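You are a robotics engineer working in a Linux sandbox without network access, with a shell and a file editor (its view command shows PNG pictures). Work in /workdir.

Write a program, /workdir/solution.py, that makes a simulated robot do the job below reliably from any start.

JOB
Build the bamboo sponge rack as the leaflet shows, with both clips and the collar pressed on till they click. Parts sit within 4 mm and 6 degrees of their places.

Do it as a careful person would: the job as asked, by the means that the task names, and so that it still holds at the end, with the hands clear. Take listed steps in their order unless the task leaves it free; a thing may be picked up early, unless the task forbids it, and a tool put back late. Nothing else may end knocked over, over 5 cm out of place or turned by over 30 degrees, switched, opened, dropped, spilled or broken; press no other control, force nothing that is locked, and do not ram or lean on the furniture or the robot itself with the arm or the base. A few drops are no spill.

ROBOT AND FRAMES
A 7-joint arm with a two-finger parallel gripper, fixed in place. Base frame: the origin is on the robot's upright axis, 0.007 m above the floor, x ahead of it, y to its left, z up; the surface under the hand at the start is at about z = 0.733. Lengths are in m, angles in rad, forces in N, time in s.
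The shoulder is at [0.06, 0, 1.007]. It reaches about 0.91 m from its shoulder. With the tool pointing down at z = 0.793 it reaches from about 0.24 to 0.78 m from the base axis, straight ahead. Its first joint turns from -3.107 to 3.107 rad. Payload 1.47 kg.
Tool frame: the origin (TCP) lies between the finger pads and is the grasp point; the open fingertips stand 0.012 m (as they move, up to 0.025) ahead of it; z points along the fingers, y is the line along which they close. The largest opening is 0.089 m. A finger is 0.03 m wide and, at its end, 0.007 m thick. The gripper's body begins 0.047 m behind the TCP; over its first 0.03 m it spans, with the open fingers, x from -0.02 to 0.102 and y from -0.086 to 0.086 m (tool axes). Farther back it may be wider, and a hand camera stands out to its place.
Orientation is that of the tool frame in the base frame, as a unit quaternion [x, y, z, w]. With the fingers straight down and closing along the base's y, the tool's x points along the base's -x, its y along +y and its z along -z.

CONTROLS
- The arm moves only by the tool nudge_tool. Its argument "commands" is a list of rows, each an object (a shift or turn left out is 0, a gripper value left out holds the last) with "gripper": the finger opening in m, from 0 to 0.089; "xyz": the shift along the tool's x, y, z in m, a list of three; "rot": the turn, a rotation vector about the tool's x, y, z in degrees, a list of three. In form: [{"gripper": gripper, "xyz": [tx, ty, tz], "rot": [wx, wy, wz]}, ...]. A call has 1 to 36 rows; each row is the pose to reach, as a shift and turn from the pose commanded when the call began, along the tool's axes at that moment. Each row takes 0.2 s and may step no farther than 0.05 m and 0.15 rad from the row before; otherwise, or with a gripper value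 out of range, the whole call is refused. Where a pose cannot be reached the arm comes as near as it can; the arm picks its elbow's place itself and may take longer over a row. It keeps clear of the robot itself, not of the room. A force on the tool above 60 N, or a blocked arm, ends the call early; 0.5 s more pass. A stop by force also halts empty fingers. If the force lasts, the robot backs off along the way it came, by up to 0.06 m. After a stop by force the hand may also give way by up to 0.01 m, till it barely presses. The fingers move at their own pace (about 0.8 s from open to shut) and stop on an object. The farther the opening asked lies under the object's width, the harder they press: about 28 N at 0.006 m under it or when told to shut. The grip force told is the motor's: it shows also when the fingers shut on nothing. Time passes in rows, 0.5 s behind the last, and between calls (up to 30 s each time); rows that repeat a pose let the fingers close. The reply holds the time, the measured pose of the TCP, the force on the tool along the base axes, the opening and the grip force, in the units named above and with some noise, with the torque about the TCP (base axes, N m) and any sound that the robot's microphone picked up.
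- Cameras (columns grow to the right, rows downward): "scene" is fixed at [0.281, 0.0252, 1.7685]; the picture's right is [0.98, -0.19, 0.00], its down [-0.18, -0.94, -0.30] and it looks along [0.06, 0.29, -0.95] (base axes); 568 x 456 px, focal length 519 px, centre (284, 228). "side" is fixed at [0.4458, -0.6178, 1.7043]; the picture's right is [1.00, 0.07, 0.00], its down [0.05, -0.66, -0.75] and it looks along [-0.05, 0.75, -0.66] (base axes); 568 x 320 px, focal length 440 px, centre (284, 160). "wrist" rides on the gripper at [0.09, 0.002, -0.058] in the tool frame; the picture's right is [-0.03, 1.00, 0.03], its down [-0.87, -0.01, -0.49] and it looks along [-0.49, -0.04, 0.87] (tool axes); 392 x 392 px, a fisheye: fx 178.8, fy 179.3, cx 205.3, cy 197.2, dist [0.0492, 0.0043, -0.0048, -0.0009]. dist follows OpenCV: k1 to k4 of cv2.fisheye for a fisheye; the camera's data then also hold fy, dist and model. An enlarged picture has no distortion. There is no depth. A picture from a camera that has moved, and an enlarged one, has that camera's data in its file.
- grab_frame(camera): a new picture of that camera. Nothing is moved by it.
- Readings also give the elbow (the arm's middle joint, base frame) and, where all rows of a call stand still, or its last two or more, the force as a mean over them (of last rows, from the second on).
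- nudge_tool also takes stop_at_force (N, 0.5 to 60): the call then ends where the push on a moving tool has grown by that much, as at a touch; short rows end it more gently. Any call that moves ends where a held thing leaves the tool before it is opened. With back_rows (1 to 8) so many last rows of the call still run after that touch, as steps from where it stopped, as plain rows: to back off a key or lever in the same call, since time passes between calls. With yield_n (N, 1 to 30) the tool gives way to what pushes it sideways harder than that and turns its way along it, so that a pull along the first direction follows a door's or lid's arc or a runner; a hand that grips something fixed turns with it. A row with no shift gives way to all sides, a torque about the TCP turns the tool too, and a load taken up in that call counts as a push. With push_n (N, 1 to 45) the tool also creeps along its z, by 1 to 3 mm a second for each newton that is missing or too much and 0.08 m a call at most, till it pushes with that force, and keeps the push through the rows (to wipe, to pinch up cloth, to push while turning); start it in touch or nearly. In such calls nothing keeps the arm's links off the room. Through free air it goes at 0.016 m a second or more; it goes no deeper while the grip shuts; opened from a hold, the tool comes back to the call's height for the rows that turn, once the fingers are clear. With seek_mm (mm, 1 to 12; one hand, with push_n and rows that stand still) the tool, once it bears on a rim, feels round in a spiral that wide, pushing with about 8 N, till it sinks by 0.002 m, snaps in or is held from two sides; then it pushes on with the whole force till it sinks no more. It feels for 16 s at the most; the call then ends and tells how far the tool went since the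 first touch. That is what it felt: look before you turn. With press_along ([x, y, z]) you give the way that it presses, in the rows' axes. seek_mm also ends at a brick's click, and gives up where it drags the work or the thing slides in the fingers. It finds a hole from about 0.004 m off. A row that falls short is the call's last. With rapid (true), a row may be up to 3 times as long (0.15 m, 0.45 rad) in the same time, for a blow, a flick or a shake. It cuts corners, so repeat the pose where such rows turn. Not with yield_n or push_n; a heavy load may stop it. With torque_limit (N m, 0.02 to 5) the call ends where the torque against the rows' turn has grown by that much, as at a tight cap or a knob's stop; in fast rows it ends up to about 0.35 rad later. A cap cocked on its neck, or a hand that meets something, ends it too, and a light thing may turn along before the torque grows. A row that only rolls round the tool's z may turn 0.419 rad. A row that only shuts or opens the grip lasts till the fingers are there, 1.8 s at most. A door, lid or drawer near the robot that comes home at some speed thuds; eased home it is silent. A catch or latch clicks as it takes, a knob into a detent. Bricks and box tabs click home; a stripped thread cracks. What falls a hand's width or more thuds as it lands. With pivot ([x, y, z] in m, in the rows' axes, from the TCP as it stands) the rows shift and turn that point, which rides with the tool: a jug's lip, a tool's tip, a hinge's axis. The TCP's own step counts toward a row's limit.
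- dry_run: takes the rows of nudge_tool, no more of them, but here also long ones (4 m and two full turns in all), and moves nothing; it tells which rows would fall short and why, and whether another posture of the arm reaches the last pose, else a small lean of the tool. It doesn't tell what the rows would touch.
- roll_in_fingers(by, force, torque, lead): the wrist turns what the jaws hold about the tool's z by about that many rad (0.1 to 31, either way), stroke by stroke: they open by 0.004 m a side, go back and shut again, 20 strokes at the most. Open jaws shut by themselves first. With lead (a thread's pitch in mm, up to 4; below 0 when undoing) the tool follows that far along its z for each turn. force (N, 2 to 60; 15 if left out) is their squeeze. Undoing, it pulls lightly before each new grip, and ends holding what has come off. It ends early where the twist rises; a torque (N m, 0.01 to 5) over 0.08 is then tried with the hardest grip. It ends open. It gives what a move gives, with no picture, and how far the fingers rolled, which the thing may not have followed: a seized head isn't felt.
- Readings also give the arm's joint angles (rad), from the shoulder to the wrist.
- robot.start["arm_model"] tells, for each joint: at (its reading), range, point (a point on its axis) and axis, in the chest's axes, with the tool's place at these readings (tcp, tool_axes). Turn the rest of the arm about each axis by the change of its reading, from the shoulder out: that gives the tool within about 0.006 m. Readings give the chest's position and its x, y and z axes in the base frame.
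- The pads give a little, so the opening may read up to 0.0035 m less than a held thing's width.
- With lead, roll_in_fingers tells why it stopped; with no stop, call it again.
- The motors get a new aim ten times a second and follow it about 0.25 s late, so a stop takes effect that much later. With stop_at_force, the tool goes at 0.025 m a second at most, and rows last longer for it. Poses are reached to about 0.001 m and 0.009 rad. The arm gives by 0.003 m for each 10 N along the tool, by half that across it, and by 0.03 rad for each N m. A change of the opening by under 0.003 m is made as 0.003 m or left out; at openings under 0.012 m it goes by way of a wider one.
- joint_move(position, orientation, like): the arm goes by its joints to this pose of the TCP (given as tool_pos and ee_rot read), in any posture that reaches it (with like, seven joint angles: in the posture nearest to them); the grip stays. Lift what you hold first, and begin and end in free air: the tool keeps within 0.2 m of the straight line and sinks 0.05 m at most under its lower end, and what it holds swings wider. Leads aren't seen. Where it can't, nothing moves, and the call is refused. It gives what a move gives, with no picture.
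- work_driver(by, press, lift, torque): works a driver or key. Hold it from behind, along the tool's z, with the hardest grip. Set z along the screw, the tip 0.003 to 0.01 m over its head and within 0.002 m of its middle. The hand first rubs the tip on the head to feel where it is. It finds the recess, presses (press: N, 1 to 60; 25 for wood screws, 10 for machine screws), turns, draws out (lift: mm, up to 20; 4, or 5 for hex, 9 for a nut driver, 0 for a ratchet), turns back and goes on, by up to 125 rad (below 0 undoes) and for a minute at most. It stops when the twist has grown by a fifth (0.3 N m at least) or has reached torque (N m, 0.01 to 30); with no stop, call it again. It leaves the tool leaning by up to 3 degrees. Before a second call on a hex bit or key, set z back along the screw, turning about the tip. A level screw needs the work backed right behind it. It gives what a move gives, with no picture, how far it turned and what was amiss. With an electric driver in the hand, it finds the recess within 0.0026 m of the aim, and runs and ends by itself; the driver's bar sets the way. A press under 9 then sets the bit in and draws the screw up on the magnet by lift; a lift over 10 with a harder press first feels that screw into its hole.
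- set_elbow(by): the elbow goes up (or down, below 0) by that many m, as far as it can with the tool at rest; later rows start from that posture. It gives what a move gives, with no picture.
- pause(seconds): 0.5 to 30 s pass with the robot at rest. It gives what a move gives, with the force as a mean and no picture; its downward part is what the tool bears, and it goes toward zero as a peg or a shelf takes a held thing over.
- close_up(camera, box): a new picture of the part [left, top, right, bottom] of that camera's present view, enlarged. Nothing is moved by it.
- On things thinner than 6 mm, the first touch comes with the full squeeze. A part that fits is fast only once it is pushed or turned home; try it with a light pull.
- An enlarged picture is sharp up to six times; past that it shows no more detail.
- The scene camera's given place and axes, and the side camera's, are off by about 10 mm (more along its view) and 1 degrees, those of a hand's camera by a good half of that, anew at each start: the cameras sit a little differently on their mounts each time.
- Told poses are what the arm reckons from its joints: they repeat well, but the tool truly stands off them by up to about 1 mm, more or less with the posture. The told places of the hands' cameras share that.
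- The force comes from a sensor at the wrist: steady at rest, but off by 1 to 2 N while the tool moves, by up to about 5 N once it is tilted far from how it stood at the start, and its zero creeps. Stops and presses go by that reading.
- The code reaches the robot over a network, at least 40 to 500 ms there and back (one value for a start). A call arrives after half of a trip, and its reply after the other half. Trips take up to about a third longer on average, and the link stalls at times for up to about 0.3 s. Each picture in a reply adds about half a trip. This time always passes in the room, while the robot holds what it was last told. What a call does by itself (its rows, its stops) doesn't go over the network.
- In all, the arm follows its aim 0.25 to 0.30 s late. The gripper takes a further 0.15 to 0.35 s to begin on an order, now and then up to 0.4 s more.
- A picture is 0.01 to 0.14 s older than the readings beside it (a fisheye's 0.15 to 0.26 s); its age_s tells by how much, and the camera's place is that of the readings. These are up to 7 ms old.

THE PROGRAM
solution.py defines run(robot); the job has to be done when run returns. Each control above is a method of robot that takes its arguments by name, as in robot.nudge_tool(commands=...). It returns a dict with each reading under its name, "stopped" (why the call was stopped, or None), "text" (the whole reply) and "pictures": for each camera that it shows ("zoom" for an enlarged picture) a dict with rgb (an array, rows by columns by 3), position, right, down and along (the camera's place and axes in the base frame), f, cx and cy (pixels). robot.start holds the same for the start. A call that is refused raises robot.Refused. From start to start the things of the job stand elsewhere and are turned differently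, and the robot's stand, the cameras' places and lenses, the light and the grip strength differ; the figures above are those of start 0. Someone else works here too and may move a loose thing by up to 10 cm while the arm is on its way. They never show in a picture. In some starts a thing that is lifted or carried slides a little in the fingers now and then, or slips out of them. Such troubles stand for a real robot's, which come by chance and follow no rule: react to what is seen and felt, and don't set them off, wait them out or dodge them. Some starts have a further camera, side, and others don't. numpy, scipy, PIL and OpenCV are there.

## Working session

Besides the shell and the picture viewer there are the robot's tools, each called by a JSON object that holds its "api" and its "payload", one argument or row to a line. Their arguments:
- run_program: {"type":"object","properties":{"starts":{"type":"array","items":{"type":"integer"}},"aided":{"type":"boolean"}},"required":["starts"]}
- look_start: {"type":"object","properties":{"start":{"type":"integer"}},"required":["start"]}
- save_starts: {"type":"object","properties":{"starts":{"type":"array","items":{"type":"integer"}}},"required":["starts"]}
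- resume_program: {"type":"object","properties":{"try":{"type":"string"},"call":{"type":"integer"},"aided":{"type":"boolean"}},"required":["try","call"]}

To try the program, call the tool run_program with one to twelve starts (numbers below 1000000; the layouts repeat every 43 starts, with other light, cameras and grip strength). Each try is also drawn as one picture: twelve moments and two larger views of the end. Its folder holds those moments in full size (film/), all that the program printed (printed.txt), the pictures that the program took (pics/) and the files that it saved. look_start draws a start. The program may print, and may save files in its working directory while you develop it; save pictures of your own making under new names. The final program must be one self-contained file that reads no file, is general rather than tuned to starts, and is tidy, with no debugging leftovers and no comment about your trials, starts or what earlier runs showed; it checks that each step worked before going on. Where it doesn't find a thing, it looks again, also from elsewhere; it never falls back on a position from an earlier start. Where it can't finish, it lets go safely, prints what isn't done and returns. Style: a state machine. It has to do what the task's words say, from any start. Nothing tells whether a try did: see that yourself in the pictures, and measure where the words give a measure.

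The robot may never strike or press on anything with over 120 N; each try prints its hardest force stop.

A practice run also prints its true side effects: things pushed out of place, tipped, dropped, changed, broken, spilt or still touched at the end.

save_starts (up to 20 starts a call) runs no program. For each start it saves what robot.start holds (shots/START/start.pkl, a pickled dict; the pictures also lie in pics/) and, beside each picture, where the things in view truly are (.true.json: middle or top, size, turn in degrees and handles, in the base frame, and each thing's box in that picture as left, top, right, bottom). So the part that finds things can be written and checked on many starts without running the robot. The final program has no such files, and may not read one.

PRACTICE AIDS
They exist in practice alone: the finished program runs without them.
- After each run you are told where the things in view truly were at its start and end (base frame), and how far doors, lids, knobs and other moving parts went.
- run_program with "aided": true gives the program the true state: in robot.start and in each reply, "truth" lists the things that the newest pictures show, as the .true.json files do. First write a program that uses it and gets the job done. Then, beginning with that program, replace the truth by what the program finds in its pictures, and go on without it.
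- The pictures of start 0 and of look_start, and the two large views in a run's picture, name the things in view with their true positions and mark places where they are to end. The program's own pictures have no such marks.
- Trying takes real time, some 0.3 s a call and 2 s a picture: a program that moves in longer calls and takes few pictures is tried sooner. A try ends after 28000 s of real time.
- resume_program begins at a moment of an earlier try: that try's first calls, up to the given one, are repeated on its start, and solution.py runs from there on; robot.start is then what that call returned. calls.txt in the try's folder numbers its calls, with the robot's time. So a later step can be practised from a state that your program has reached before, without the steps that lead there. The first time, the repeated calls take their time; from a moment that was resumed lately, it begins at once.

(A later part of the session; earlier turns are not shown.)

```bash
cd /workdir && cat src/a_head.py src/b_parts.py src/e_arm.py
```

```text
"""Builds the bamboo sponge rack: end panels, slats, rail, clips, holders, collar.

Parts are found and followed by fitting their edge models to close-ups of the scene and wrist
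cameras. Poses are 4x4 matrices in the robot's base frame. The rack's frame lies under the middle
of its base, x toward the two rings, y toward the leaflet.
"""
import contextlib
import enum
import functools
import itertools
import operator
import re
from collections import namedtuple
from dataclasses import dataclass

import cv2
import numpy as np
from scipy.optimize import least_squares, linprog
from scipy.spatial.transform import Rotation

MM = 0.001
X, Y, Z = np.eye(3)


# ------------------------------------------------------------------------------------------ poses

def pose(position=(0, 0, 0), turn=(0, 0, 0)):
    """A pose from a position and a rotation vector or matrix."""
    out = np.eye(4)
    turn = np.array(turn, float)
    out[:3, :3] = turn if turn.ndim == 2 else cv2.Rodrigues(turn)[0]
    out[:3, 3] = position
    return out


def inverse(frame):
    return pose(-frame[:3, :3].T @ frame[:3, 3], frame[:3, :3].T)


def carry(frame, points):
    return np.asarray(points) @ frame[:3, :3].T + frame[:3, 3]


def shifted(frame, shift):
    return pose(shift) @ frame


def turn_of(frame):
    return Rotation.from_matrix(frame[..., :3, :3]).as_rotvec()


def unit(vector):
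    return vector / np.maximum(np.linalg.norm(vector, axis=-1, keepdims=True), 1e-12)


def angle_between(a, b):
    return float(np.arccos(np.clip(unit(a) @ unit(b), -1, 1)))


def turn_onto(a, b):
    """The shortest rotation vector that takes direction a to direction b."""
    return unit(np.cross(a, b)) * angle_between(a, b)


def turned(frame, turn, about=None):
    """The pose turned about a point, by default its own origin."""
    about = frame[:3, 3] if about is None else about
    return pose(about, turn) @ pose(-about) @ frame


def distance(a, b):
    return float(np.linalg.norm(a[:3, 3] - b[:3, 3]))


def within(a, b, metres, degrees):
    return distance(a, b) < metres and np.linalg.norm(turn_of(inverse(a) @ b)) < np.radians(degrees)


# ----------------------------------------------------------------------------------------- shapes

class Solid:
    """A union of boxes, for sight lines and clearances."""

    def __init__(self, frames, halves):
        self.frames = np.array(frames, float).reshape(-1, 4, 4)
        self.halves = np.array(halves, float).reshape(-1, 3)

    @staticmethod
    def of_corners(corners):
        corners = np.array(corners, float)
        return Solid([pose(c.mean(0)) for c in corners], np.abs(corners[:, 1] - corners[:, 0]) / 2)

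    @staticmethod
    def union(solids):
        solids = [Solid([], []), *solids]
        return Solid(np.concatenate([s.frames for s in solids]), np.concatenate([s.halves for s in solids]))

    def __getitem__(self, which):
        return Solid(self.frames[which], self.halves[which])

    def at(self, frame):
        return Solid(frame @ self.frames, self.halves)

    def _local(self, points):
        frames = self.frames.astype(np.float32)
        return frames[:, :3, :3].transpose(0, 2, 1) @ (points.T.astype(np.float32) - frames[:, :3, 3:])

    def hides(self, points, eye):
        """Which of the points cannot be seen from the eye."""
        if not len(points):
            return np.zeros(0, bool)
        rays, centres = unit(points - eye), self.frames[:, :3, 3] - eye
        aim = unit(rays.mean(0))
        size = np.linalg.norm(self.halves, axis=1) / np.maximum(np.linalg.norm(centres, axis=1), 1e-6)
        cone = np.linalg.norm(rays - aim, axis=1).max() + np.where(size < 0.7, 1.1 * size, 2)
        boxes = self[np.linalg.norm(unit(centres) - aim, axis=1) < cone]
        start = boxes._local(points - 0.6 * MM * rays)
        way = boxes._local(eye[None]) - start
        way[way == 0] = 1e-9
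        half = np.maximum(boxes.halves - 0.1 * MM, 0).astype(np.float32)[:, :, None]
        middle, spread = -start / way, half / np.abs(way)
        enter, leave = (middle - spread).max(1), (middle + spread).min(1)
        return ((enter < leave) & (leave > 0) & (leave < 1)).any(0)

    def corners(self):
        signs = np.array(list(itertools.product((-1, 1), repeat=3)))
        local = self.halves[:, None] * signs
        return (local @ self.frames[:, :3, :3].transpose(0, 2, 1) + self.frames[:, None, :3, 3]).reshape(-1, 3)

    def gap(self, other, limit=0.03):
        """The least gap to another solid, told up to the limit; negative where the two overlap."""
        spans = [solid.frames[:, :3, :3] * solid.halves[:, None] for solid in (self, other)]
        apart = self.frames[:, None, :3, 3] - other.frames[:, :3, 3]
        rough = np.abs(apart) - np.abs(spans[0]).sum(2)[:, None] - np.abs(spans[1]).sum(2)
        i, j = np.nonzero(rough.max(2) < limit)
        own, others = self.frames[i, :3, :3].transpose(0, 2, 1), other.frames[j, :3, :3].transpose(0, 2, 1)
        crossed = np.cross(own[:, :, None], others[:, None]).reshape(-1, 9, 3)
        axes = np.concatenate([own, others, unit(crossed + 1e-9)], 1)
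        extents = np.abs(axes @ np.concatenate([spans[0][i], spans[1][j]], 2)).sum(2)
        return float((np.abs(axes @ apart[i, j, :, None])[..., 0] - extents).max(1).min(initial=limit))

    def cloud(self, step):
        """Points all over the boxes' faces."""
        out = []
        for frame, half in zip(self.frames, self.halves):
            ticks = [np.linspace(-1, 1, 2 + int(2 * h / step)) for h in half]
            grid = np.stack(np.meshgrid(*ticks), -1).reshape(-1, 3)
            out.append(carry(frame, grid[np.abs(grid).max(1) == 1] * half))
        return np.concatenate(out)


NOTHING = Solid([], [])


class Shape:
    """A thing's edges and volume. It is drawn in millimetres; `done` scales it to metres."""

    def __init__(self, step=3.0, softness=1.0):
        self.step, self.softness = step, softness       # the spacing of its edge points; how vague its edges look
        self._rows, self._frames, self._halves, self._walls = [], [], [], []

    def line(self, a, b, normal, other):
        count = max(1, int(np.linalg.norm(b - a) / self.step + 0.37))
        for k in range(count):
            self._rows.append([a + (b - a) * (k + 0.5) / count, unit(b - a), normal, other])

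    def prism(self, outline, low, high, axes=(X, Y, Z), caps=(-1, 1)):
        """The edges of an anticlockwise outline drawn out along the third axis."""
        u, v, w = axes
        corners = [a * u + b * v for a, b in outline]
        sides = [unit(b - a) for a, b in zip(corners, corners[1:] + corners[:1])]
        normals = [(side @ v) * u - (side @ u) * v for side in sides]
        for k, (a, b) in enumerate(zip(corners, corners[1:] + corners[:1])):
            for cap in caps:
                level = (high if cap > 0 else low) * w
                self.line(a + level, b + level, normals[k], cap * w)
            if normals[k] @ normals[k - 1] < 0.85:
                self.line(a + low * w, a + high * w, normals[k], normals[k - 1])

    def fill(self, a, b, frame=np.eye(4)):
        self._frames.append(frame @ pose(np.add(a, b) / 2))
        self._halves.append(np.abs(np.subtract(b, a)) / 2)

    def block(self, a, b):
        self.prism([(a[0], a[1]), (b[0], a[1]), (b[0], b[1]), (a[0], b[1])], a[2], b[2])
        self.fill(a, b)

    def lathe(self, profile, frame=np.eye(4)):
        """The rims and outer walls of an anticlockwise (radius, height) profile turned about z."""
        profile = np.array(profile, float)
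        normals = unit(np.diff(profile, axis=0))[:, ::-1] * [1, -1]
        for k, (radius, height) in enumerate(profile[1:-1], 1):
            count = 4 * max(4, int(1.6 * radius / self.step))
            for angle in np.arange(count) * 2 * np.pi / count:
                out, along, up = (frame @ pose(turn=angle * Z))[:3, :3].T
                faces = [n[0] * out + n[1] * up for n in normals[k - 1:k + 1]]
                self._rows.append([frame[:3, 3] + radius * out + height * up, along, *faces])
        for (radius, low), (_, high), normal in zip(profile, profile[1:], normals):
            if normal[0] > 0.999:
                count = max(2, int((high - low) / self.step + 0.37))
                for height in low + (high - low) * (np.arange(count) + 0.5) / count:
                    self._walls += [[*carry(frame, height * Z), side * radius, *frame[:3, 2]] for side in (-1, 1)]

    def fill_tube(self, inner, outer, low, high, frame=np.eye(4)):
        for angle in np.arange(16) * np.pi / 8:
            self.fill((inner, -0.19 * outer, low), (0.98 * outer, 0.19 * outer, high), frame @ pose(turn=angle * Z))

    def fill_rod(self, radius, low, high, frame=np.eye(4)):
        a, b = radius * np.cos(np.pi / 8), radius * np.sin(np.pi / 8)
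        for angle in np.arange(4) * np.pi / 4:
            self.fill((-a, -b, low), (a, b, high), frame @ pose(turn=angle * Z))

    def done(self, scale):
        size = scale * MM
        self.points, self.tangents, *self.faces = np.array(self._rows).transpose(1, 0, 2)
        self.points = self.points * size
        self.walls = np.array(self._walls).reshape(-1, 7) * ([size] * 4 + [1] * 3)
        self.solid = Solid(self._frames, np.array(self._halves) * size)
        self.solid.frames[:, :3, 3] *= size
        self.corners = self.solid.corners()
        self.radius = float(np.linalg.norm(self.corners, axis=1).max())
        self.skin = np.random.default_rng(0).permutation(self.solid.cloud(2 * self.step * MM))[:150]
        return self

    def edges_from(self, eye):
        """Points, directions and outward ways of the edges and outlines that show from an eye in the shape's frame."""
        sight = unit(eye - self.points)
        facing = np.maximum(*[(face * sight).sum(1) for face in self.faces]) > 0.03
        centre, radius, axis = self.walls[:, :3], self.walls[:, 3:4], self.walls[:, 4:]
        across = np.cross(axis, eye - centre)
        ratio = np.clip(radius / np.maximum(np.linalg.norm(across, axis=1, keepdims=True), 1e-9), -1, 1)
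        outline = centre + radius * (ratio * np.cross(unit(across), axis) + np.sqrt(1 - ratio ** 2) * unit(across))
        beside = np.abs(ratio[:, 0]) < 0.8
        points = np.concatenate([self.points[facing], outline[beside]])
        tangents = np.concatenate([self.tangents[facing], axis[beside]])
        outwards = np.concatenate([sum(self.faces)[facing], unit(outline - centre)[beside]])
        shown = ~self.solid.hides(points, eye) & (np.abs((tangents * unit(eye - points)).sum(1)) < 0.97)
        return points[shown], tangents[shown], outwards[shown]


# ------------------------------------------------------------------------------------------ parts
# Sizes are in millimetres at scale 1; the scale is measured. A part's origin is its middle.

USUAL_SCALE = 0.96
SLOTS = (-127.7, 42.3)
RINGS = ((112.4, 43.0), (112.4, -43.0))
PLATE, BOARD = 14.0, 12.0
NOTCHES = (18.0, -10.0, -38.0, -66.0)
FORK = 58.9
CLIP_DEPTH = 8.0


def base_shape():
    shape = Shape(4.0)
    outline = [(143.5 * sx + 11.2 * np.cos(t), 78.4 * sy + 11.2 * np.sin(t))
               for quarter, (sx, sy) in enumerate([(1, 1), (-1, 1), (-1, -1), (1, -1)])
               for t in (quarter + np.linspace(0, 1, 5)) * np.pi / 2]
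    shape.prism(outline, 0, PLATE - 0.2, caps=(1,))
    shape.fill((-151, -86, 0), (151, 86, PLATE - 0.2))
    for x, side in itertools.product(SLOTS, (-1, 1)):
        wall = [(5.5, PLATE), (10.3, PLATE), (10.3, 31.8), (5.5, 30.6)]
        shape.prism([(side * x + u, z) for u, z in wall], -83.6, 83.6, (side * X, Z, Y))
        shape.fill((x + side * 5.5, -83.6, PLATE), (x + side * 10.3, 83.6, 30.6))
        end = [(78.4, PLATE), (83.6, PLATE), (83.6, 31.8), (78.4, 30.6)]
        shape.prism(end, x - 5.5, x + 5.5, (side * Y, Z, X), caps=())
        shape.fill((x - 5.5, side * 78.4, PLATE), (x + 5.5, side * 83.6, 30.6))
    for x, y in RINGS:
        ring = [(40, PLATE), (30, PLATE), (30, 25.4), (25.6, 25.2), (25.6, PLATE), (0, PLATE)]
        shape.lathe(ring, pose((x, y, 0)))
        shape.fill_tube(25.6, 30, PLATE, 25.2, pose((x, y, 0)))
    return shape


def board_shape():
    shape = Shape(6.0)
    shape.block((-390, -140.5, -BOARD), (390, 159.5, 0))
    stands = [(-195 - 42 * k, 9.5, 8, 7) for k in range(4)]
    stands += [(-363, 9.5, 9.5, 10), (195, 60, 8.5, 15), (245, 60, 8.5, 15)]
    for (x, y, apart, height), side, end in itertools.product(stands, (-1, 1), (-50, 50)):
        shape.block((x + side * apart - 2.8, y + end - 8, 0), (x + side * apart + 2.8, y + end + 8, height))
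    return shape


def leaflet_shape():
    """The leaning card with its ruled lines; the origin is the middle of its lower edge."""
    shape = Shape(8.0, softness=1.5)
    face = pose(turn=np.radians(61) * X)
    lines = [((-x, y), (x, y)) for x, y in ((209, 0), (200, 8.5), (200, 95.5), (200, 185))]
    lines += [((x, low), (x, 185)) for x, low in ((-209, 0), (-200.5, 9), (-100, 96), (0, 9), (100, 96), (209, 0))]
    for ends in lines:
        shape.line(*carry(face, np.pad(ends, ((0, 0), (0, 1)))), face[:3, 2], face[:3, 2])
    shape.fill((-212, 0, -10), (212, 305, 0), face)
    shape.fill((-212, 10, 0), (212, 195, 4))
    return shape


def panel_shape():
    shape = Shape(3.0)
    outline = [(-77.8, -70), (77.8, -70), (77.8, 68), (76, 69.9), (FORK + 8.3, 69.9), (FORK + 6.5, 68),
               (FORK + 6.5, 49), (FORK - 6.5, 49), (FORK - 6.5, 68), (FORK - 8.3, 69.9), (40, 69.9), (40, -20.2)]
    for y in NOTCHES:
        outline += [(y + 6.9, -20.2), (y + 4.9, -22.2), (y + 4.9, -28.2),
                    (y - 4.9, -28.2), (y - 4.9, -22.2), (y - 6.9, -20.2)]
        shape.fill((-5, y + 5.9, -28.2), (5, y + 22.1, -20.2))
    shape.prism(outline + [(-77.8, -20.2)], -5, 5, (Y, Z, X))
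    shape.fill((-5, -77.8, -28.2), (5, -71.9, -20.2))
    shape.fill((-5, -77.8, -70), (5, 77.8, -28.2))
    shape.fill((-5, 40, -28.2), (5, 77.8, 49))
    shape.fill((-5, 40, 49), (5, FORK - 6.5, 69))
    shape.fill((-5, FORK + 6.5, 49), (5, 77.8, 69))
    return shape


def slat_shape():
    shape = Shape(3.0)
    outline = [(-102.9, -11)]
    for x in (-85, 85):
        outline += [(x - 7.8, -11), (x - 5.8, -9), (x - 5.8, -3), (x + 5.8, -3), (x + 5.8, -9), (x + 7.8, -11)]
        shape.fill((x * 1.08, -4.45, -11), (x * 1.21, 4.45, -3))
    shape.prism(outline + [(102.9, -11), (102.9, 11), (-102.9, 11)], -4.45, 4.45, (X, Z, Y))
    shape.fill((-102.9, -4.45, -3), (102.9, 4.45, 11))
    shape.fill((-78.2, -4.45, -11), (78.2, 4.45, -2))
    return shape


def rail_shape():
    shape = Shape(3.0, softness=1.8)
    along = pose(turn=np.pi / 2 * Y)
    shape.lathe([(0, -104.5), (8.9, -104.5), (8.9, -96), (6, -96), (6, 96), (8.9, 96), (8.9, 104.5), (0, 104.5)], along)
    for radius, low, high in ((6, -96, 96), (8.9, -104.5, -96), (8.9, 96, 104.5)):
        shape.fill_rod(radius, low, high, along)
    return shape


def clip_shape():
    shape = Shape(2.0, softness=1.4)
    roof = CLIP_DEPTH - 8
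< truncated lines 338-408 >
... swing = turn_onto(frame[:3, :3] @ self.spin, goal[:3, :3] @ self.spin)
        return pose(goal[:3, 3], turned(frame, swing)[:3, :3])


def catalogue(scale):
    def pinch(point, axis, width, cost=0.0):
        return Pinch(np.multiply(point, scale * MM), axis, width * scale * MM, cost)

    spots = (0, -20, 20, -40, 40, -60, 60, -90, 90)
    around = [turn[:3, 1] for turn in turns_about(Z, range(0, 180, 15))]
    rolls = turns_about(X, (0, -15, 15, -30, 30))
    end_for_end, any_way = turns_about(Z, (0, 180)), turns_about(Z, range(0, 360, 30))
    round_rests = [Rest(0 * X, 1), Rest(0.44 * X, 360, 30), Rest(QUARTER * X, 180)]
    kinds = [
        Kind("end panel", 2, panel_shape().done(scale), "wood",
             [Rest(0 * X, 180), Rest(np.pi * Z, 180), Rest(QUARTER * Y), Rest(-QUARTER * Y)],
             [pinch((0, y, z), X, 10, cost) for y, z, cost in ((FORK, 50, 0), (10, -38, 3), (-52, -38, 4))]
             + [pinch((0, FORK, z), Y, 38, 3 + z / 40) for z in (0, 16, 32, 48)]
             + [pinch((0, y, -45), Z, 50, 3 - y / 40) for y in (4, -24, -52)],
             [pose()], bite=12 * MM, entry=18 * MM, halfway=(-QUARTER * X,)),
        Kind("brush holder", 1, holder_shape(95).done(scale), "white", round_rests,
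             [pinch(z * Z, axis, 50, cost) for axis in around for z, cost in ((30, 0), (5, 1))],
             any_way, bite=12 * MM, entry=12 * MM, spin=Z),
        Kind("scourer holder", 1, holder_shape(42).done(scale), "teal", round_rests,
             [pinch(7 * Z, axis, 50) for axis in around], any_way, bite=11 * MM, entry=12 * MM, spin=Z),
        Kind("brush collar", 1, collar_shape().done(scale), "teal", round_rests,
             [pinch(4 * Z, axis, 51) for axis in around], any_way, bite=4 * MM, entry=8 * MM, spin=Z,
             press_opening=30 * MM),
        Kind("rail clip", 2, clip_shape().done(scale), "teal", [Rest(0 * X, 180), Rest(QUARTER * Y, 180)],
             [pinch(0 * Z, Y, 46.8), pinch(0 * Z, X, 18.8, 0.5)],
             end_for_end, bite=5 * MM, entry=CLIP_DEPTH * MM, press_opening=0.0),
        Kind("slat", 4, slat_shape().done(scale), "wood", [Rest(0 * X, 180), Rest(QUARTER * X, 180)],
             [pinch((x, 0, 2), Y, 9, (x / 35) ** 2) for x in spots]
             + [pinch(x * X, Z, 22, 1 + (x / 80) ** 2) for x in spots], end_for_end, bite=7 * MM, entry=16 * MM),
        Kind("cloth rail", 1, rail_shape().done(scale), "metal", [Rest(0 * X, 180)],
             [pinch(x * X, roll[:3, 1], 12, (x / 25) ** 2) for x in spots for roll in rolls],
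             [flip @ roll for flip in end_for_end for roll in rolls], bite=7 * MM, entry=21 * MM, spin=X),
    ]
    return {kind.name: kind for kind in kinds}


class Part:
    """One part, and where it was last seen; its pose is None while it is lost."""

    def __init__(self, kind):
        self.kind, self.pose = kind, None
        self.clicked, self.presses, self.failures = False, 0, 0

    @property
    def solid(self):
        return self.kind.shape.solid.at(self.pose)

    def is_in(self, goal):
        """Whether it has its seated pose; one that has yet to click may stand a little proud."""
        proud = np.clip(self.pose[2, 3] - goal[2, 3], 0, 2 * MM * (self.kind.clicks and not self.clicked))
        return within(self.pose, shifted(goal, proud * Z), 2.5 * MM, min(4.5, np.degrees(3 * MM / self.kind.shape.radius)))


@dataclass(eq=False)
class Seat:
    """A part's place in the rack's frame. It rests on the parts of other seats, or else on the base."""
    kind: Kind
    place: np.ndarray
    on: tuple = ()
    part: Part = None


def leaflet_seats(kinds, scale):
    """The seats in the order that the leaflet fills them."""
    def seat(name, x, y, z, *on):
        return Seat(kinds[name], pose(np.array([x, y, z]) * scale * MM), on)

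    middle = np.mean(SLOTS)
    panels = [seat("end panel", x, 0, PLATE + 70) for x in SLOTS]
    brush = seat("brush holder", *RINGS[0], PLATE + 47.5)
    return [*panels,
            *[seat("slat", middle, y, PLATE + 45, *panels) for y in NOTCHES],
            seat("cloth rail", middle, FORK, PLATE + 124, *panels),
            *[seat("rail clip", x, FORK, PLATE + 148 - CLIP_DEPTH, panel) for x, panel in zip(SLOTS, panels)],
            seat("scourer holder", *RINGS[1], PLATE + 21), brush,
            seat("brush collar", *RINGS[0], PLATE + 96, brush)]


# ---------------------------------------------------------------------------------------- the arm

WIDEST = 0.089
PRESS_FORCE = 45.0
CREEP = 1.5 * MM        # the length of a row where a touch is to be felt
ROUGH_BOARD = 0.75       # a first guess at the height of the work


class Trouble(Exception):
    """A step did not work out; the job goes on from a fresh look."""


def fingertip(opening):
    """How far the fingertips stand ahead of the TCP."""
    return float(np.sqrt(0.055 ** 2 - (0.0355 - (WIDEST - opening) / 2) ** 2) - 0.03)


def finger_shape(opening):
    """The fingers' outline as the wrist camera sees it, in the tool frame."""
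    shape = Shape(1.0)
    tip, pad = fingertip(opening) / MM, opening / 2 / MM
    chains = [[(15.1, 2.2, -1.7), (15.1, 7.2, -1.7), (15.1, 7.2, -14)],
              [(13, 0, -1.7), (-14.7, 0, -1.7), (-14.7, 0, -31)]]
    for side, chain in itertools.product((-1, 1), chains):
        corners = np.add(chain, (0, pad, tip)) * (1, side, 1)
        for a, b in zip(corners, corners[1:]):
            shape.line(a, b, X, X)
        shape.fill((-14, side * (pad + 1), tip - 30), (14, side * (pad + 7), tip - 3))
    return shape.done(1)


def hand_solid(opening, mount):
    """The hand in the tool frame; with a mount, its camera too."""
    tip, pad = fingertip(opening) / MM, opening / 2 / MM
    boxes = [[(-22, -45, -77), (22, 45, -47)], [(-39, -53, -150), (39, 53, -77)],
             [(-66, -22, -145), (-39, 22, -90)], [(-47, -47, -290), (47, 47, -150)]]
    steps = [(0, 16, 7.2), (16, 38, 11.5), (38, 46, 20), (46, 56, 34), (56, tip + 100, max(42, 58 - pad))]
    for side, (near, far, thick) in itertools.product((-1, 1), steps):
        boxes.append([(-16, side * pad, tip - far), (16, side * (pad + thick), tip - near)])
    if mount is not None:
        lens = mount[:3, 3] / MM
        boxes += [[lens + (-13, -14, -38), lens + (27, 14, 12)], [(39, -8, -130), lens + (10, 8, -30)]]
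    return Solid.of_corners(np.array(boxes) * MM)


def limb_solid(points):
    """Upper arm, forearm and wrist, from the points on the joints' axes."""
    frames, halves = [], []
    for a, b, radius in ((0, 3, 0.075), (3, 5, 0.065), (5, 6, 0.05)):
        way = points[b] - points[a]
        frames.append(pose(points[a] + way / 2, turn_onto(Z, way)))
        halves.append((radius, radius, np.linalg.norm(way) / 2 + (0.05 if b < 6 else 0)))
    return Solid(frames, halves)


def pointing_down(yaw, lean=0.0):
    """The tool's axes with its x (the camera's side) at the yaw, leaning about its y."""
    return (pose(turn=yaw * Z) @ pose(turn=np.pi * X) @ pose(turn=lean * Y))[:3, :3]


class Arm:
    """Moves the robot and takes its pictures."""

    def __init__(self, robot):
        self.robot, self.reading = robot, robot.start
        self.kinematics = Kinematics(robot.start)
        self.aim = pose(robot.start["tool_pos"], self.kinematics.tool[:3, :3])
        self.frames = {name: robot.grab_frame(camera=name)["pictures"][name] for name in ("scene", "wrist")}
        self.mount = inverse(self.aim) @ camera_pose(self.frames["wrist"])
        self.errors = {"scene": np.eye(4), "wrist": np.eye(4)}    # each camera's true pose in its told one
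        self.steady, self.clicked = True, False

    @property
    def joints(self):
        return np.array(self.reading["joint angles"])

    @property
    def opening(self):
        return float(np.clip(self.reading["grip_width"], 0, WIDEST))

    @property
    def force(self):
        return np.array(self.reading.get("mean force", self.reading["ft_force"]))

    @property
    def tool(self):
        return pose(self.reading["tool_pos"], Rotation.from_quat(self.reading["ee_rot"]).as_matrix())

    def _note(self, reply, steady):
        self.reading, self.steady = reply, steady
        self.clicked |= bool(re.search("heard.*(click|snap)", reply["text"]))

    def _lose_aim(self):
        """After a move that fell short, takes the pose where the arm comes to rest as the commanded one."""
        self.rest()
        self.aim = self.tool

    def glide(self, goal, pace=0.04, touch=None):
        """Moves straight to the goal, `pace` metres a row; tells whether it got there without a stop."""
        while True:
            step = inverse(self.aim) @ goal
            shift, turn = step[:3, 3], turn_of(step)
            count = 1 + int(max(np.linalg.norm(shift) / pace, np.linalg.norm(turn) / min(0.13, 8 * pace)))
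            shares = np.minimum(np.arange(1, count + 3) / count, 1)[:36]
            rows = [{"xyz": (share * shift).tolist(), "rot": np.degrees(share * turn).tolist()} for share in shares]
            guard = {"stop_at_force": float(touch)} if touch else {}
            self._note(self.robot.nudge_tool(commands=rows, **guard), steady=True)
            self.aim = self.aim @ pose(shares[-1] * shift, shares[-1] * turn)
            astray = distance(self.aim, self.tool) > 0.015 + 1.5 * MM * np.linalg.norm(self.force)
            if astray or self.reading["stopped"] or "out of reach" in self.reading["text"]:
                self._lose_aim()
                return False
            if shares[-1] == 1:
                return True

    def move(self, goal, pace=0.04):
        if not self.glide(goal, pace):
            raise Trouble("the arm was held up")

    def swing(self, goal, joints):
        """Moves by the joints to a pose, in a given posture."""
        if np.allclose(goal, self.aim, atol=1e-4) and np.abs(joints - self.joints).max() < 0.2:
            return
        try:
            reply = self.robot.joint_move(position=goal[:3, 3].tolist(), like=joints.tolist(),
                                          orientation=Rotation.from_matrix(goal[:3, :3]).as_quat().tolist())
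        except self.robot.Refused as refusal:
            if np.abs(joints - self.joints).max() < 0.4:
                raise Trouble(f"the arm cannot go there: {refusal}") from refusal
            halfway = (joints + self.joints) / 2
            self.swing(self.kinematics.forward(halfway[None])[0][0], halfway)
            self.swing(goal, joints)
            return
        self._note(reply, steady=False)
        self.aim = goal
        if reply["stopped"] or distance(goal, self.tool) > 0.005:
            self._lose_aim()
            raise Trouble("the arm was held up")

    def press(self, depth):
        """Presses down step by step, giving way to the side, till a click, the full force or the depth; then eases off."""
        start = self.aim
        while not self.clicked and self.force[2] < PRESS_FORCE and start[2, 3] - self.tool[2, 3] < depth:
            give = np.clip(0.6 * self.force[:2], -2, 2)
            if distance(self.aim, start) > 0.06 or not self.glide(shifted(self.aim, np.append(give, -3.5) * MM), CREEP):
                break
        self.move(start, 3 * CREEP)

    def grip(self, opening):
        row = {"gripper": float(np.clip(opening, 0, WIDEST))}
        self._note(self.robot.nudge_tool(commands=[row] * 4), steady=True)

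    def rest(self):
        self._note(self.robot.pause(seconds=0.5), steady=True)

    def body(self, joints):
        """The whole arm in a posture."""
        tools, _, points = self.kinematics.forward(joints[None])
        return Solid.union([limb_solid(points[0]), hand_solid(self.opening, self.mount).at(tools[0])])

    def _close_up(self, name, low, high):
        data = self.frames[name]
        corners = np.array(list(itertools.product(*zip(low, high))))
        if data.get("model") == "fisheye":
            corners = cv2.fisheye.distortPoints(corners[None], np.eye(3), np.array(data["dist"], float))[0]
        pixels = corners * (data["f"], data.get("fy", data["f"])) + (data["cx"], data["cy"])
        box = np.clip(np.sort(pixels, axis=0)[1:3] + [[-2], [2]], 0, data["rgb"].shape[1::-1])
        return self.robot.close_up(camera=name, box=box.round().astype(int).ravel().tolist())["pictures"]["zoom"]

    def _mosaic(self, name, low, high, tiles):
        """One picture of a window, given in tangents, pieced together from close-ups."""
        need = (high - low) / self.frames[name]["rgb"].shape[1::-1]
        counts = np.ceil(tiles * need / need.max() - 0.2).clip(1).astype(int)
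        focal = float((counts / need).min())
        cuts = [np.linspace(0, size, n + 1).astype(int) for size, n in zip((high - low) * focal, counts)]
        rgb = np.zeros((cuts[1][-1], cuts[0][-1], 3), np.uint8)
        for (left, right), (top, bottom) in itertools.product(*[zip(cut, cut[1:]) for cut in cuts]):
            left, top = max(0, left - 6), max(0, top - 6)
            corner = low + np.divide((left, top), focal)
            tile = self._close_up(name, corner, low + np.divide((right, bottom), focal))
            ratio = tile["f"] / focal
            warp = np.c_[ratio * np.eye(2), corner * tile["f"] + (tile["cx"], tile["cy"]) + (ratio - 1) / 2]
            piece = cv2.warpAffine(tile["rgb"].astype(np.float32), warp, (int(right - left), int(bottom - top)),
                                   flags=cv2.INTER_CUBIC | cv2.WARP_INVERSE_MAP, borderMode=cv2.BORDER_REPLICATE)
            place = rgb[top:bottom, left:right]
            shared = place.any(2)
            place[:] = np.clip(piece * (place[shared].sum(0) + 1) / (piece[shared].sum(0) + 1), 0, 255).round()
        return {**tile, "rgb": rgb, "f": focal, "cx": -low[0] * focal, "cy": -low[1] * focal}

    def look(self, name, points, margin=0.01, tiles=1):
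        """A list with a close view of the points; it is empty if the camera does not have them in view."""
        data = self.frames[name]
        told = self.aim @ self.mount if name == "wrist" else camera_pose(data)
        field = (np.array([(0, 0), data["rgb"].shape[1::-1]]) - (data["cx"], data["cy"])) / data["f"]
        local = carry(inverse(told @ self.errors[name]), points)
        depth = np.maximum(local[:, 2:], 0.02)
        low = np.clip(((local[:, :2] - margin) / depth).min(0), *field.clip(-1.1, 1.1))
        high = np.clip(((local[:, :2] + margin) / depth).max(0), *field.clip(-1.1, 1.1))
        if (high - low).min() * data["f"] < 16:
            return []
        if not self.steady:
            self.rest()
        picture = self._mosaic(name, low, high, tiles) if tiles > 1 else self._close_up(name, low, high)
        told = camera_pose(picture)
        if name == "scene":
            return [View(picture, told @ self.errors[name], self.body(self.joints))]
        tool = told @ inverse(self.mount)
        hand = hand_solid(self.opening, None).at(tool)
        return [View(picture, told @ self.errors[name], Solid(hand.frames, hand.halves + 0.4 * MM), tool)]
```

```bash
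cd /workdir && sed -n 90,172p src/b_parts.py; cat src/g_world.py
```

```text
    for radius, low, high in ((6, -96, 96), (8.9, -104.5, -96), (8.9, 96, 104.5)):
        shape.fill_rod(radius, low, high, along)
    return shape


def clip_shape():
    shape = Shape(2.0, softness=1.4)
    roof = CLIP_DEPTH - 8
    for x, y, top in ((9.15, 23.05, 7.7), (5.4, 19.4, roof)):
        shape.prism([(-x, -y), (x, -y), (x, y), (-x, y)], -7.9, top)
    shape.fill((-9.15, -23.05, roof), (9.15, 23.05, 7.7))
    for side in (-1, 1):
        shape.fill((side * 5.4, -23.05, -7.9), (side * 9.15, 23.05, roof + 1))
        shape.fill((-9.15, side * 19.4, -7.9), (9.15, side * 23.05, roof + 1))
    return shape


def holder_shape(height):
    shape = Shape(2.5)
    top = height / 2
    shape.lathe([(0, 0.5 - top), (25.05, 0.5 - top), (25.05, top - 0.2), (21.6, top - 0.8), (21.6, 0)])
    shape.fill_tube(21.6, 25.05, 0.5 - top, top - 0.8)
    shape.fill_rod(23, 0.5 - top, 4 - top)
    return shape


def collar_shape():
    shape = Shape(2.5)
    shape.lathe([(13, 0), (13, -8.7), (20.7, -8.7), (20.7, -1), (25.4, -1), (25.4, 9), (16, 9), (13, 6), (13, 0)])
    shape.fill_tube(16, 25.4, -1, 9)
    shape.fill_tube(13, 20.7, -8.7, 6)
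    return shape


Pinch = namedtuple("Pinch", "point axis width cost")
Pinch.__doc__ = "Where the fingers can close on a part, along which axis, and how much worse than the best it is."
Rest = namedtuple("Rest", "turn span step", defaults=[360, None])
Rest.__doc__ = "A way that a part can lie: its turn from upright, and the degrees of yaw to try it in."

QUARTER = np.pi / 2


def turns_about(axis, degrees):
    return [pose(turn=np.radians(angle) * axis) for angle in degrees]


@dataclass(eq=False)
class Kind:
    """All that is known of one sort of part."""
    name: str
    count: int
    shape: Shape
    tint: str
    rests: list             # the ways that it can lie, the usual two first
    pinches: list
    likes: list             # the turns after which it looks the same
    bite: float             # how far the fingertips reach past the pinched point
    entry: float            # how far it slides into its seat
    halfway: tuple = (QUARTER * Y, -QUARTER * Y)    # the turns in which it is set down on its way to upright
    spin: np.ndarray = None     # the axis of a round part
    press_opening: float = None     # for a part that clicks: how far apart the fingertips press on it

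    @property
    def clicks(self):
        return self.press_opening is not None

    def squared(self, frame):
        """The pose with a round part spun so that its y lies level and its z points up if it can."""
        if self.spin is None:
            return frame
        y, across = frame[:3, 1], frame[:3, :3] @ np.cross(self.spin, Y)
        return frame @ pose(turn=np.arctan2(-y[2], across[2]) * self.spin)

    def nearest(self, target, frame):
        """Of the poses that look like the target, the one nearest to the given frame."""
        goal = max((target @ like for like in self.likes), key=lambda goal: (goal * frame)[:3, :3].sum())
        if self.spin is None:
            return goal
        swing = turn_onto(frame[:3, :3] @ self.spin, goal[:3, :3] @ self.spin)
        return pose(goal[:3, 3], turned(frame, swing)[:3, :3])


def catalogue(scale):
# -------------------------------------------------------------------------------------- the world

Area = namedtuple("Area", "low high levels")
Area.__doc__ = "Where to look for a part, in the rack's millimetres: two corners, and the heights that it may lie at."
WORK_AREA = Area((-500, -190), (440, 230), (-4,))
WIDE_AREA = Area((-650, -330), (620, 330), (-8,))
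RACK_AREA = Area((-200, -130), (200, 130), (14, 30, 50, 70, 100, 130, 150))
GRAIN = 1.6 * MM

Find = namedtuple("Find", "pose sure count")
Find.__doc__ = "A part's fitted pose, how sure that is from 0 to 1, and how many edge points were in view."
SURENESS = operator.attrgetter("sure")


class World:
    """The rack's base, what stands around it, and the parts."""

    def __init__(self, rack, scale):
        self.rack, self.scale = rack, scale
        self.base, self.board = base_shape().done(scale), board_shape().done(scale)
        self.level, self.table = rack[2, 3], rack[2, 3] - BOARD * scale * MM
        self.kinds = catalogue(scale)
        self.parts = [Part(kind) for kind in self.kinds.values() for _ in range(kind.count)]
        self.seats = leaflet_seats(self.kinds, scale)
        table = Solid([pose((*rack[:2, 3], self.table - 0.1))], [(2, 2, 0.1)])
        base, board = self.base.solid.at(rack), self.board.solid.at(rack)
        self.slabs, self.ridges = Solid.union([base[0], board[0], table]), Solid.union([base[1:], board[1:]])
        self.site = Solid(base.frames[0], base.halves[0] + (-0.005, -0.005, 0.2))     # the room over the base
        self.leaflet = NOTHING

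    def spot(self, x, y, z=0.0):
        """A point given in the rack's millimetres."""
        return carry(self.rack, np.array([x, y, z]) * self.scale * MM)

    def known(self, but=()):
        return [part for part in self.parts if part.pose is not None and part not in but]

    def loose(self, but=()):
        return self.known([*but, *[seat.part for seat in self.seats]])

    def lost(self, kind):
        return [part for part in self.parts if part.kind is kind and part.pose is None]

    def open_seats(self):
        return [seat for seat in self.seats if seat.part is None]

    def fill(self, seat, part):
        seat.part, part.pose = part, self.rack @ seat.place

    @contextlib.contextmanager
    def imagined(self):
        """What is done to the parts and seats in this block is undone after it."""
        poses, fillings = [part.pose for part in self.parts], [seat.part for seat in self.seats]
        try:
            yield
        finally:
            for part, seat, frame, filling in zip(self.parts, self.seats, poses, fillings):
                part.pose, seat.part = frame, filling

    def clutter(self, but=()):
        """All that stands on the table, the board and the base's plate."""
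        return Solid.union([self.ridges, self.leaflet, *[part.solid for part in self.known(but)]])

    def solid(self, but=()):
        return Solid.union([self.slabs, self.clutter(but)])

    def screen(self, but=()):
        """What may hide a part; the ground is taken a little lower, so as not to bury one."""
        ground = Solid.union([self.slabs, self.ridges]).at(pose(-2 * MM * Z))
        return Solid.union([ground, *[part.solid for part in self.known(but)]])

    def floor(self, points):
        """The height of the table, the board or the base's plate under each point."""
        x, y, _ = carry(inverse(self.rack), points).T / (self.scale * MM)
        on_board, on_base = (np.abs(x) < 389) & (np.abs(y - 9.5) < 149), (np.abs(x) < 150) & (np.abs(y) < 86)
        return self.table + (BOARD * on_board + PLATE * on_base) * self.scale * MM

    def laid(self, kind, frame, sight=Z):
        """The pose in which a part comes to rest when it is let down along a line of sight."""
        for _ in range(3):
            points = carry(frame, np.concatenate([kind.shape.points, 0.97 * kind.shape.skin]))
            x, y, _ = (points - frame[:3, 3]).T
            rise, *tilt = linprog([1, 0, 0], np.c_[-np.ones(len(x)), -y, x], points[:, 2] - self.floor(points),
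                                  bounds=[(None, None), (-0.2, 0.2), (-0.2, 0.2)]).x
            frame = shifted(turned(frame, (*tilt, 0)), rise * sight)
        return frame

    def register(self, view):
        """Corrects a wide view's camera by where it shows the base and the board."""
        front, span = inverse(view.camera) @ self.rack, view.eye[2] - self.level

        def in_camera(values):
            return pose(values[:3], values[3:]) @ front

        sights = [Sight(view, shape, in_camera, self.screen()) for shape in (self.base, self.board)]
        fit = fit_edges(sights, [MM] * 3 + [MM / span] * 2 + [0.003])
        view.camera = self.rack @ inverse(in_camera(fit.values))
        return fit

    def find_leaflet(self, views):
        """Places the leaflet; unseen, it is taken to stand close behind the board."""
        shape = leaflet_shape().done(1)
        usual = pose(self.spot(0, 235, -3), self.rack[:3, :3])
        best, support = usual @ pose(-0.04 * Y), 0.3
        for view in views:
            chart = Chart(view, shape, usual, (0.18, 0.08), 0.002)
            for _, lead in chart.match("white", yawed(0 * X, np.arange(-20, 20, 0.7)), 3):
                found, fit = fit_pose(shape, lead, [view], [0.005, 0.005, 0.008, 0.03, 0.002, 0.015],
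                                      shifts=along_sight(view, lead), tries=100)
                if fit.support > support and fit.count > 100:
                    best, support = found, fit.support
        self.leaflet = shape.solid.at(best)
        return best, support

    def refit(self, part, guess, views, spread, **options):
        """A part's pose fitted near a guess, and how sure that is, from 0 to 1."""
        kind, screen = part.kind, self.screen(but=[part])
        found, fit = fit_pose(kind.shape, guess, views, spread, screen, **options)
        tints = [0.0]
        for view in views:
            points = carry(found, kind.shape.skin)
            pixels = view.project(points)
            hidden = Solid.union([screen, view.blind, kind.shape.solid.at(found)]).hides(points, view.eye)
            columns, rows = pixels[view.holds(pixels) & ~hidden].round().astype(int).T
            tints += list(view.tinted(kind.tint)[rows, columns])
        seen = min(1.0, fit.count / (0.2 * len(kind.shape.points)))
        return Find(kind.squared(found), fit.support * min(1.0, 1.5 * np.mean(tints)) * seen, fit.count)

    def locate(self, seat, views, newcomer):
        """A seat's pose, from where the views show the base and the parts that it rests on."""
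        nominal = self.rack @ seat.place
        bearers = [(self.base, pose(), None)] + [(other.kind.shape, other.place, other.part) for other in seat.on]

        def bearer(values, number):
            frame = shifted(turned(self.rack, values[3:6], nominal[:3, 3]), values[:3]) @ bearers[number][1]
            return frame @ pose(*values.reshape(-1, 2, 3)[number]) if number else frame

        def sight(view, number):
            front, (shape, _, part) = inverse(view.camera), bearers[number]
            return Sight(view, shape, lambda values: front @ bearer(values, number), self.screen(but=[part, newcomer]))

        sights = [sight(view, number) for view in views for number in range(len(bearers))]
        fit = fit_edges(sights, [1.5 * MM] * 3 + [0.005] * 3 + ([0.5 * MM] * 3 + [0.006] * 3) * len(seat.on), 40)
        if not seat.on:
            return Find(bearer(fit.values, 0) @ seat.place, fit.support, fit.count)
        offsets = [(seat.place - other.place)[:3, 3] * (0, 1, 1) for other in seat.on]
        ends = np.array([bearer(fit.values, number) @ pose(offset) for number, offset in enumerate(offsets, 1)])
        swing = turn_onto(ends[0, :3, 0], (ends[-1] - ends[0])[:3, 3])
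        return Find(pose(ends[:, :3, 3].mean(0), turned(ends[0], swing)[:3, :3]), fit.support, fit.count)

    def grounded(self, part, find, views, shifts):
        """The find with the part at rest on the ground, unless the pictures speak against that."""
        rested = self.refit(part, self.laid(part.kind, find.pose, shifts[:, 2]), views,
                            [MM, MM, 0.3 * MM, 0.003, 0.003, 0.02], shifts=shifts, turns=np.eye(3))
        return rested._replace(sure=max(rested.sure, find.sure)) if rested.sure > 0.8 * find.sure else find

    def _leads(self, kind, rest, view, area):
        """Rough poses of a kind of part, lying in one way, that one view suggests."""
        lying = carry(pose(turn=rest.turn), kind.shape.corners)
        height = lying[:, 2].max()
        grain = GRAIN * max(1.0, (height / 0.025) ** 0.5)
        step = rest.step or np.degrees(1.7 * grain / np.linalg.norm(lying[:, :2], axis=1).max())
        attitudes = yawed(rest.turn, np.arange(0, rest.span, step))
        half = np.clip(1.2 * grain * (view.eye[2] - self.level) / height, 0.02, 0.16)
        low, high, levels = [np.multiply(figures, self.scale * MM) for figures in area]
        counts = np.ceil((high - low) / (2 * half))
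        leads = []
        for index, level in itertools.product(np.ndindex(*counts.astype(int)), levels):
            cell = self.rack @ pose((*low + (high - low) * np.add(index, 0.5) / counts, height + level))
            if view.holds(view.project(cell[:3, 3]), -half * view.focal / distance(view.camera, cell)):
                chart = Chart(view, kind.shape, cell, (high - low) / counts / 2, grain)
                leads += chart.match(kind.tint, attitudes, 12)
        return sorted(leads, key=lambda lead: -lead[0])

    def _follow_up(self, part, lead, view, views):
        """The best fit near a lead, also trying the part slid along itself and turned over."""
        size = np.abs(part.kind.shape.corners).max(0)
        lying = np.abs(lead[2, :3]) @ size
        turns = np.minimum(0.12, 0.005 / np.maximum(size[[1, 2, 0]], size[[2, 0, 1]]))
        if lying > 0.04:
            turns *= np.maximum(np.abs(lead[2, :3]), 0.3)

        def near(guess):
            spread = [1.3 * GRAIN, 1.3 * GRAIN, 0.004, *turns]
            return self.refit(part, guess, views, spread, shifts=along_sight(view, guess), tries=60)

        best = max(near(lead), near(self.laid(part.kind, lead, along_sight(view, lead)[:, 2])), key=SURENESS)
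        for slide in (0, 8, -8, 18, -18, 8, -8) if size.max() > 0.06 else (0,):
            if best.sure > 0.2:
                best = max(best, near(best.pose @ pose(slide * MM * np.eye(3)[size.argmax()])), key=SURENESS)
        if best.sure > 0.3:
            over = near(best.pose @ pose(turn=np.pi * X))
            if (over.sure - 0.3) * over.count > (1 + 0.06 * best.pose[2, 2]) * (best.sure - 0.3) * best.count:
                best = over
            best = self.grounded(part, best, views, along_sight(view, best.pose))
        return best

    def recheck(self, part, views):
        """Follows a loose part that the views should show, or notes that it is gone."""
        shifts = along_sight(views[0], part.pose)
        find = self.refit(part, part.pose, views, [1.2 * MM] * 3 + [0.015] * 3, shifts=shifts)
        if find.count > 0.2 * len(part.kind.shape.points):
            if find.sure > 0.5:
                find = self.grounded(part, find, views, shifts)
            else:
                find = self._follow_up(part, part.pose, views[0], views)
            part.pose = find.pose if find.sure > 0.33 else None
        return find

    def verify(self, seat, views):
        """Empties a seat if the views show that its part has left it."""
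        part = seat.part
        find = self.refit(part, part.pose, views, [1.5 * MM] * 3 + [0.015] * 3)
        if find.count > 0.2 * len(part.kind.shape.points):
            if find.sure < 0.25 or not within(part.kind.nearest(find.pose, part.pose), part.pose, 4 * MM, 6):
                seat.part, part.pose = None, find.pose if find.sure > 0.4 else None
        return find

    def refresh(self, views):
        for part in self.loose():
            self.recheck(part, views)
        for seat in self.seats:
            if seat.part:
                self.verify(seat, views)

    def search(self, kind, views, area, thorough=False):
        """Looks for the lost parts of a kind. Unless thorough, it looks for what stands tall in the first view only."""
        lost = self.lost(kind)
        if not lost:
            return
        finds, tried = [], []

        def take(least):
            for find in sorted(finds, key=lambda find: -find.sure - 0.06 * find.pose[2, 2]):
                if lost and find.sure > least and -0.003 < kind.shape.solid.at(find.pose).gap(self.solid()) < 0.006:
                    if all(distance(find.pose, part.pose) > 0.005 for part in self.known()):
                        lost.pop().pose = find.pose

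        quick, slow = [], []
        for rest, view in itertools.product(kind.rests, views):
            tall = carry(pose(turn=rest.turn), kind.shape.corners)[:, 2].max() > 0.03
            (slow if tall and view is not views[0] else quick).append((rest, view))
        for rest, view in quick + slow * thorough:
            most = len(tried) + 3 + 3 * len(lost)
            for _, lead in self._leads(kind, rest, view, area) if lost else ():
                body = kind.shape.solid.at(shifted(lead, 0.004 * along_sight(view, lead)[:, 2]))
                if not lost or len(tried) == most:
                    break
                if body.gap(self.solid()) > -0.006 and sum(body.gap(other) < -0.004 for other in tried[-6:]) < 2:
                    tried.append(body)
                    finds.append(self._follow_up(lost[0], lead, view, views))
                    take(0.52)
        take(0.42)
```

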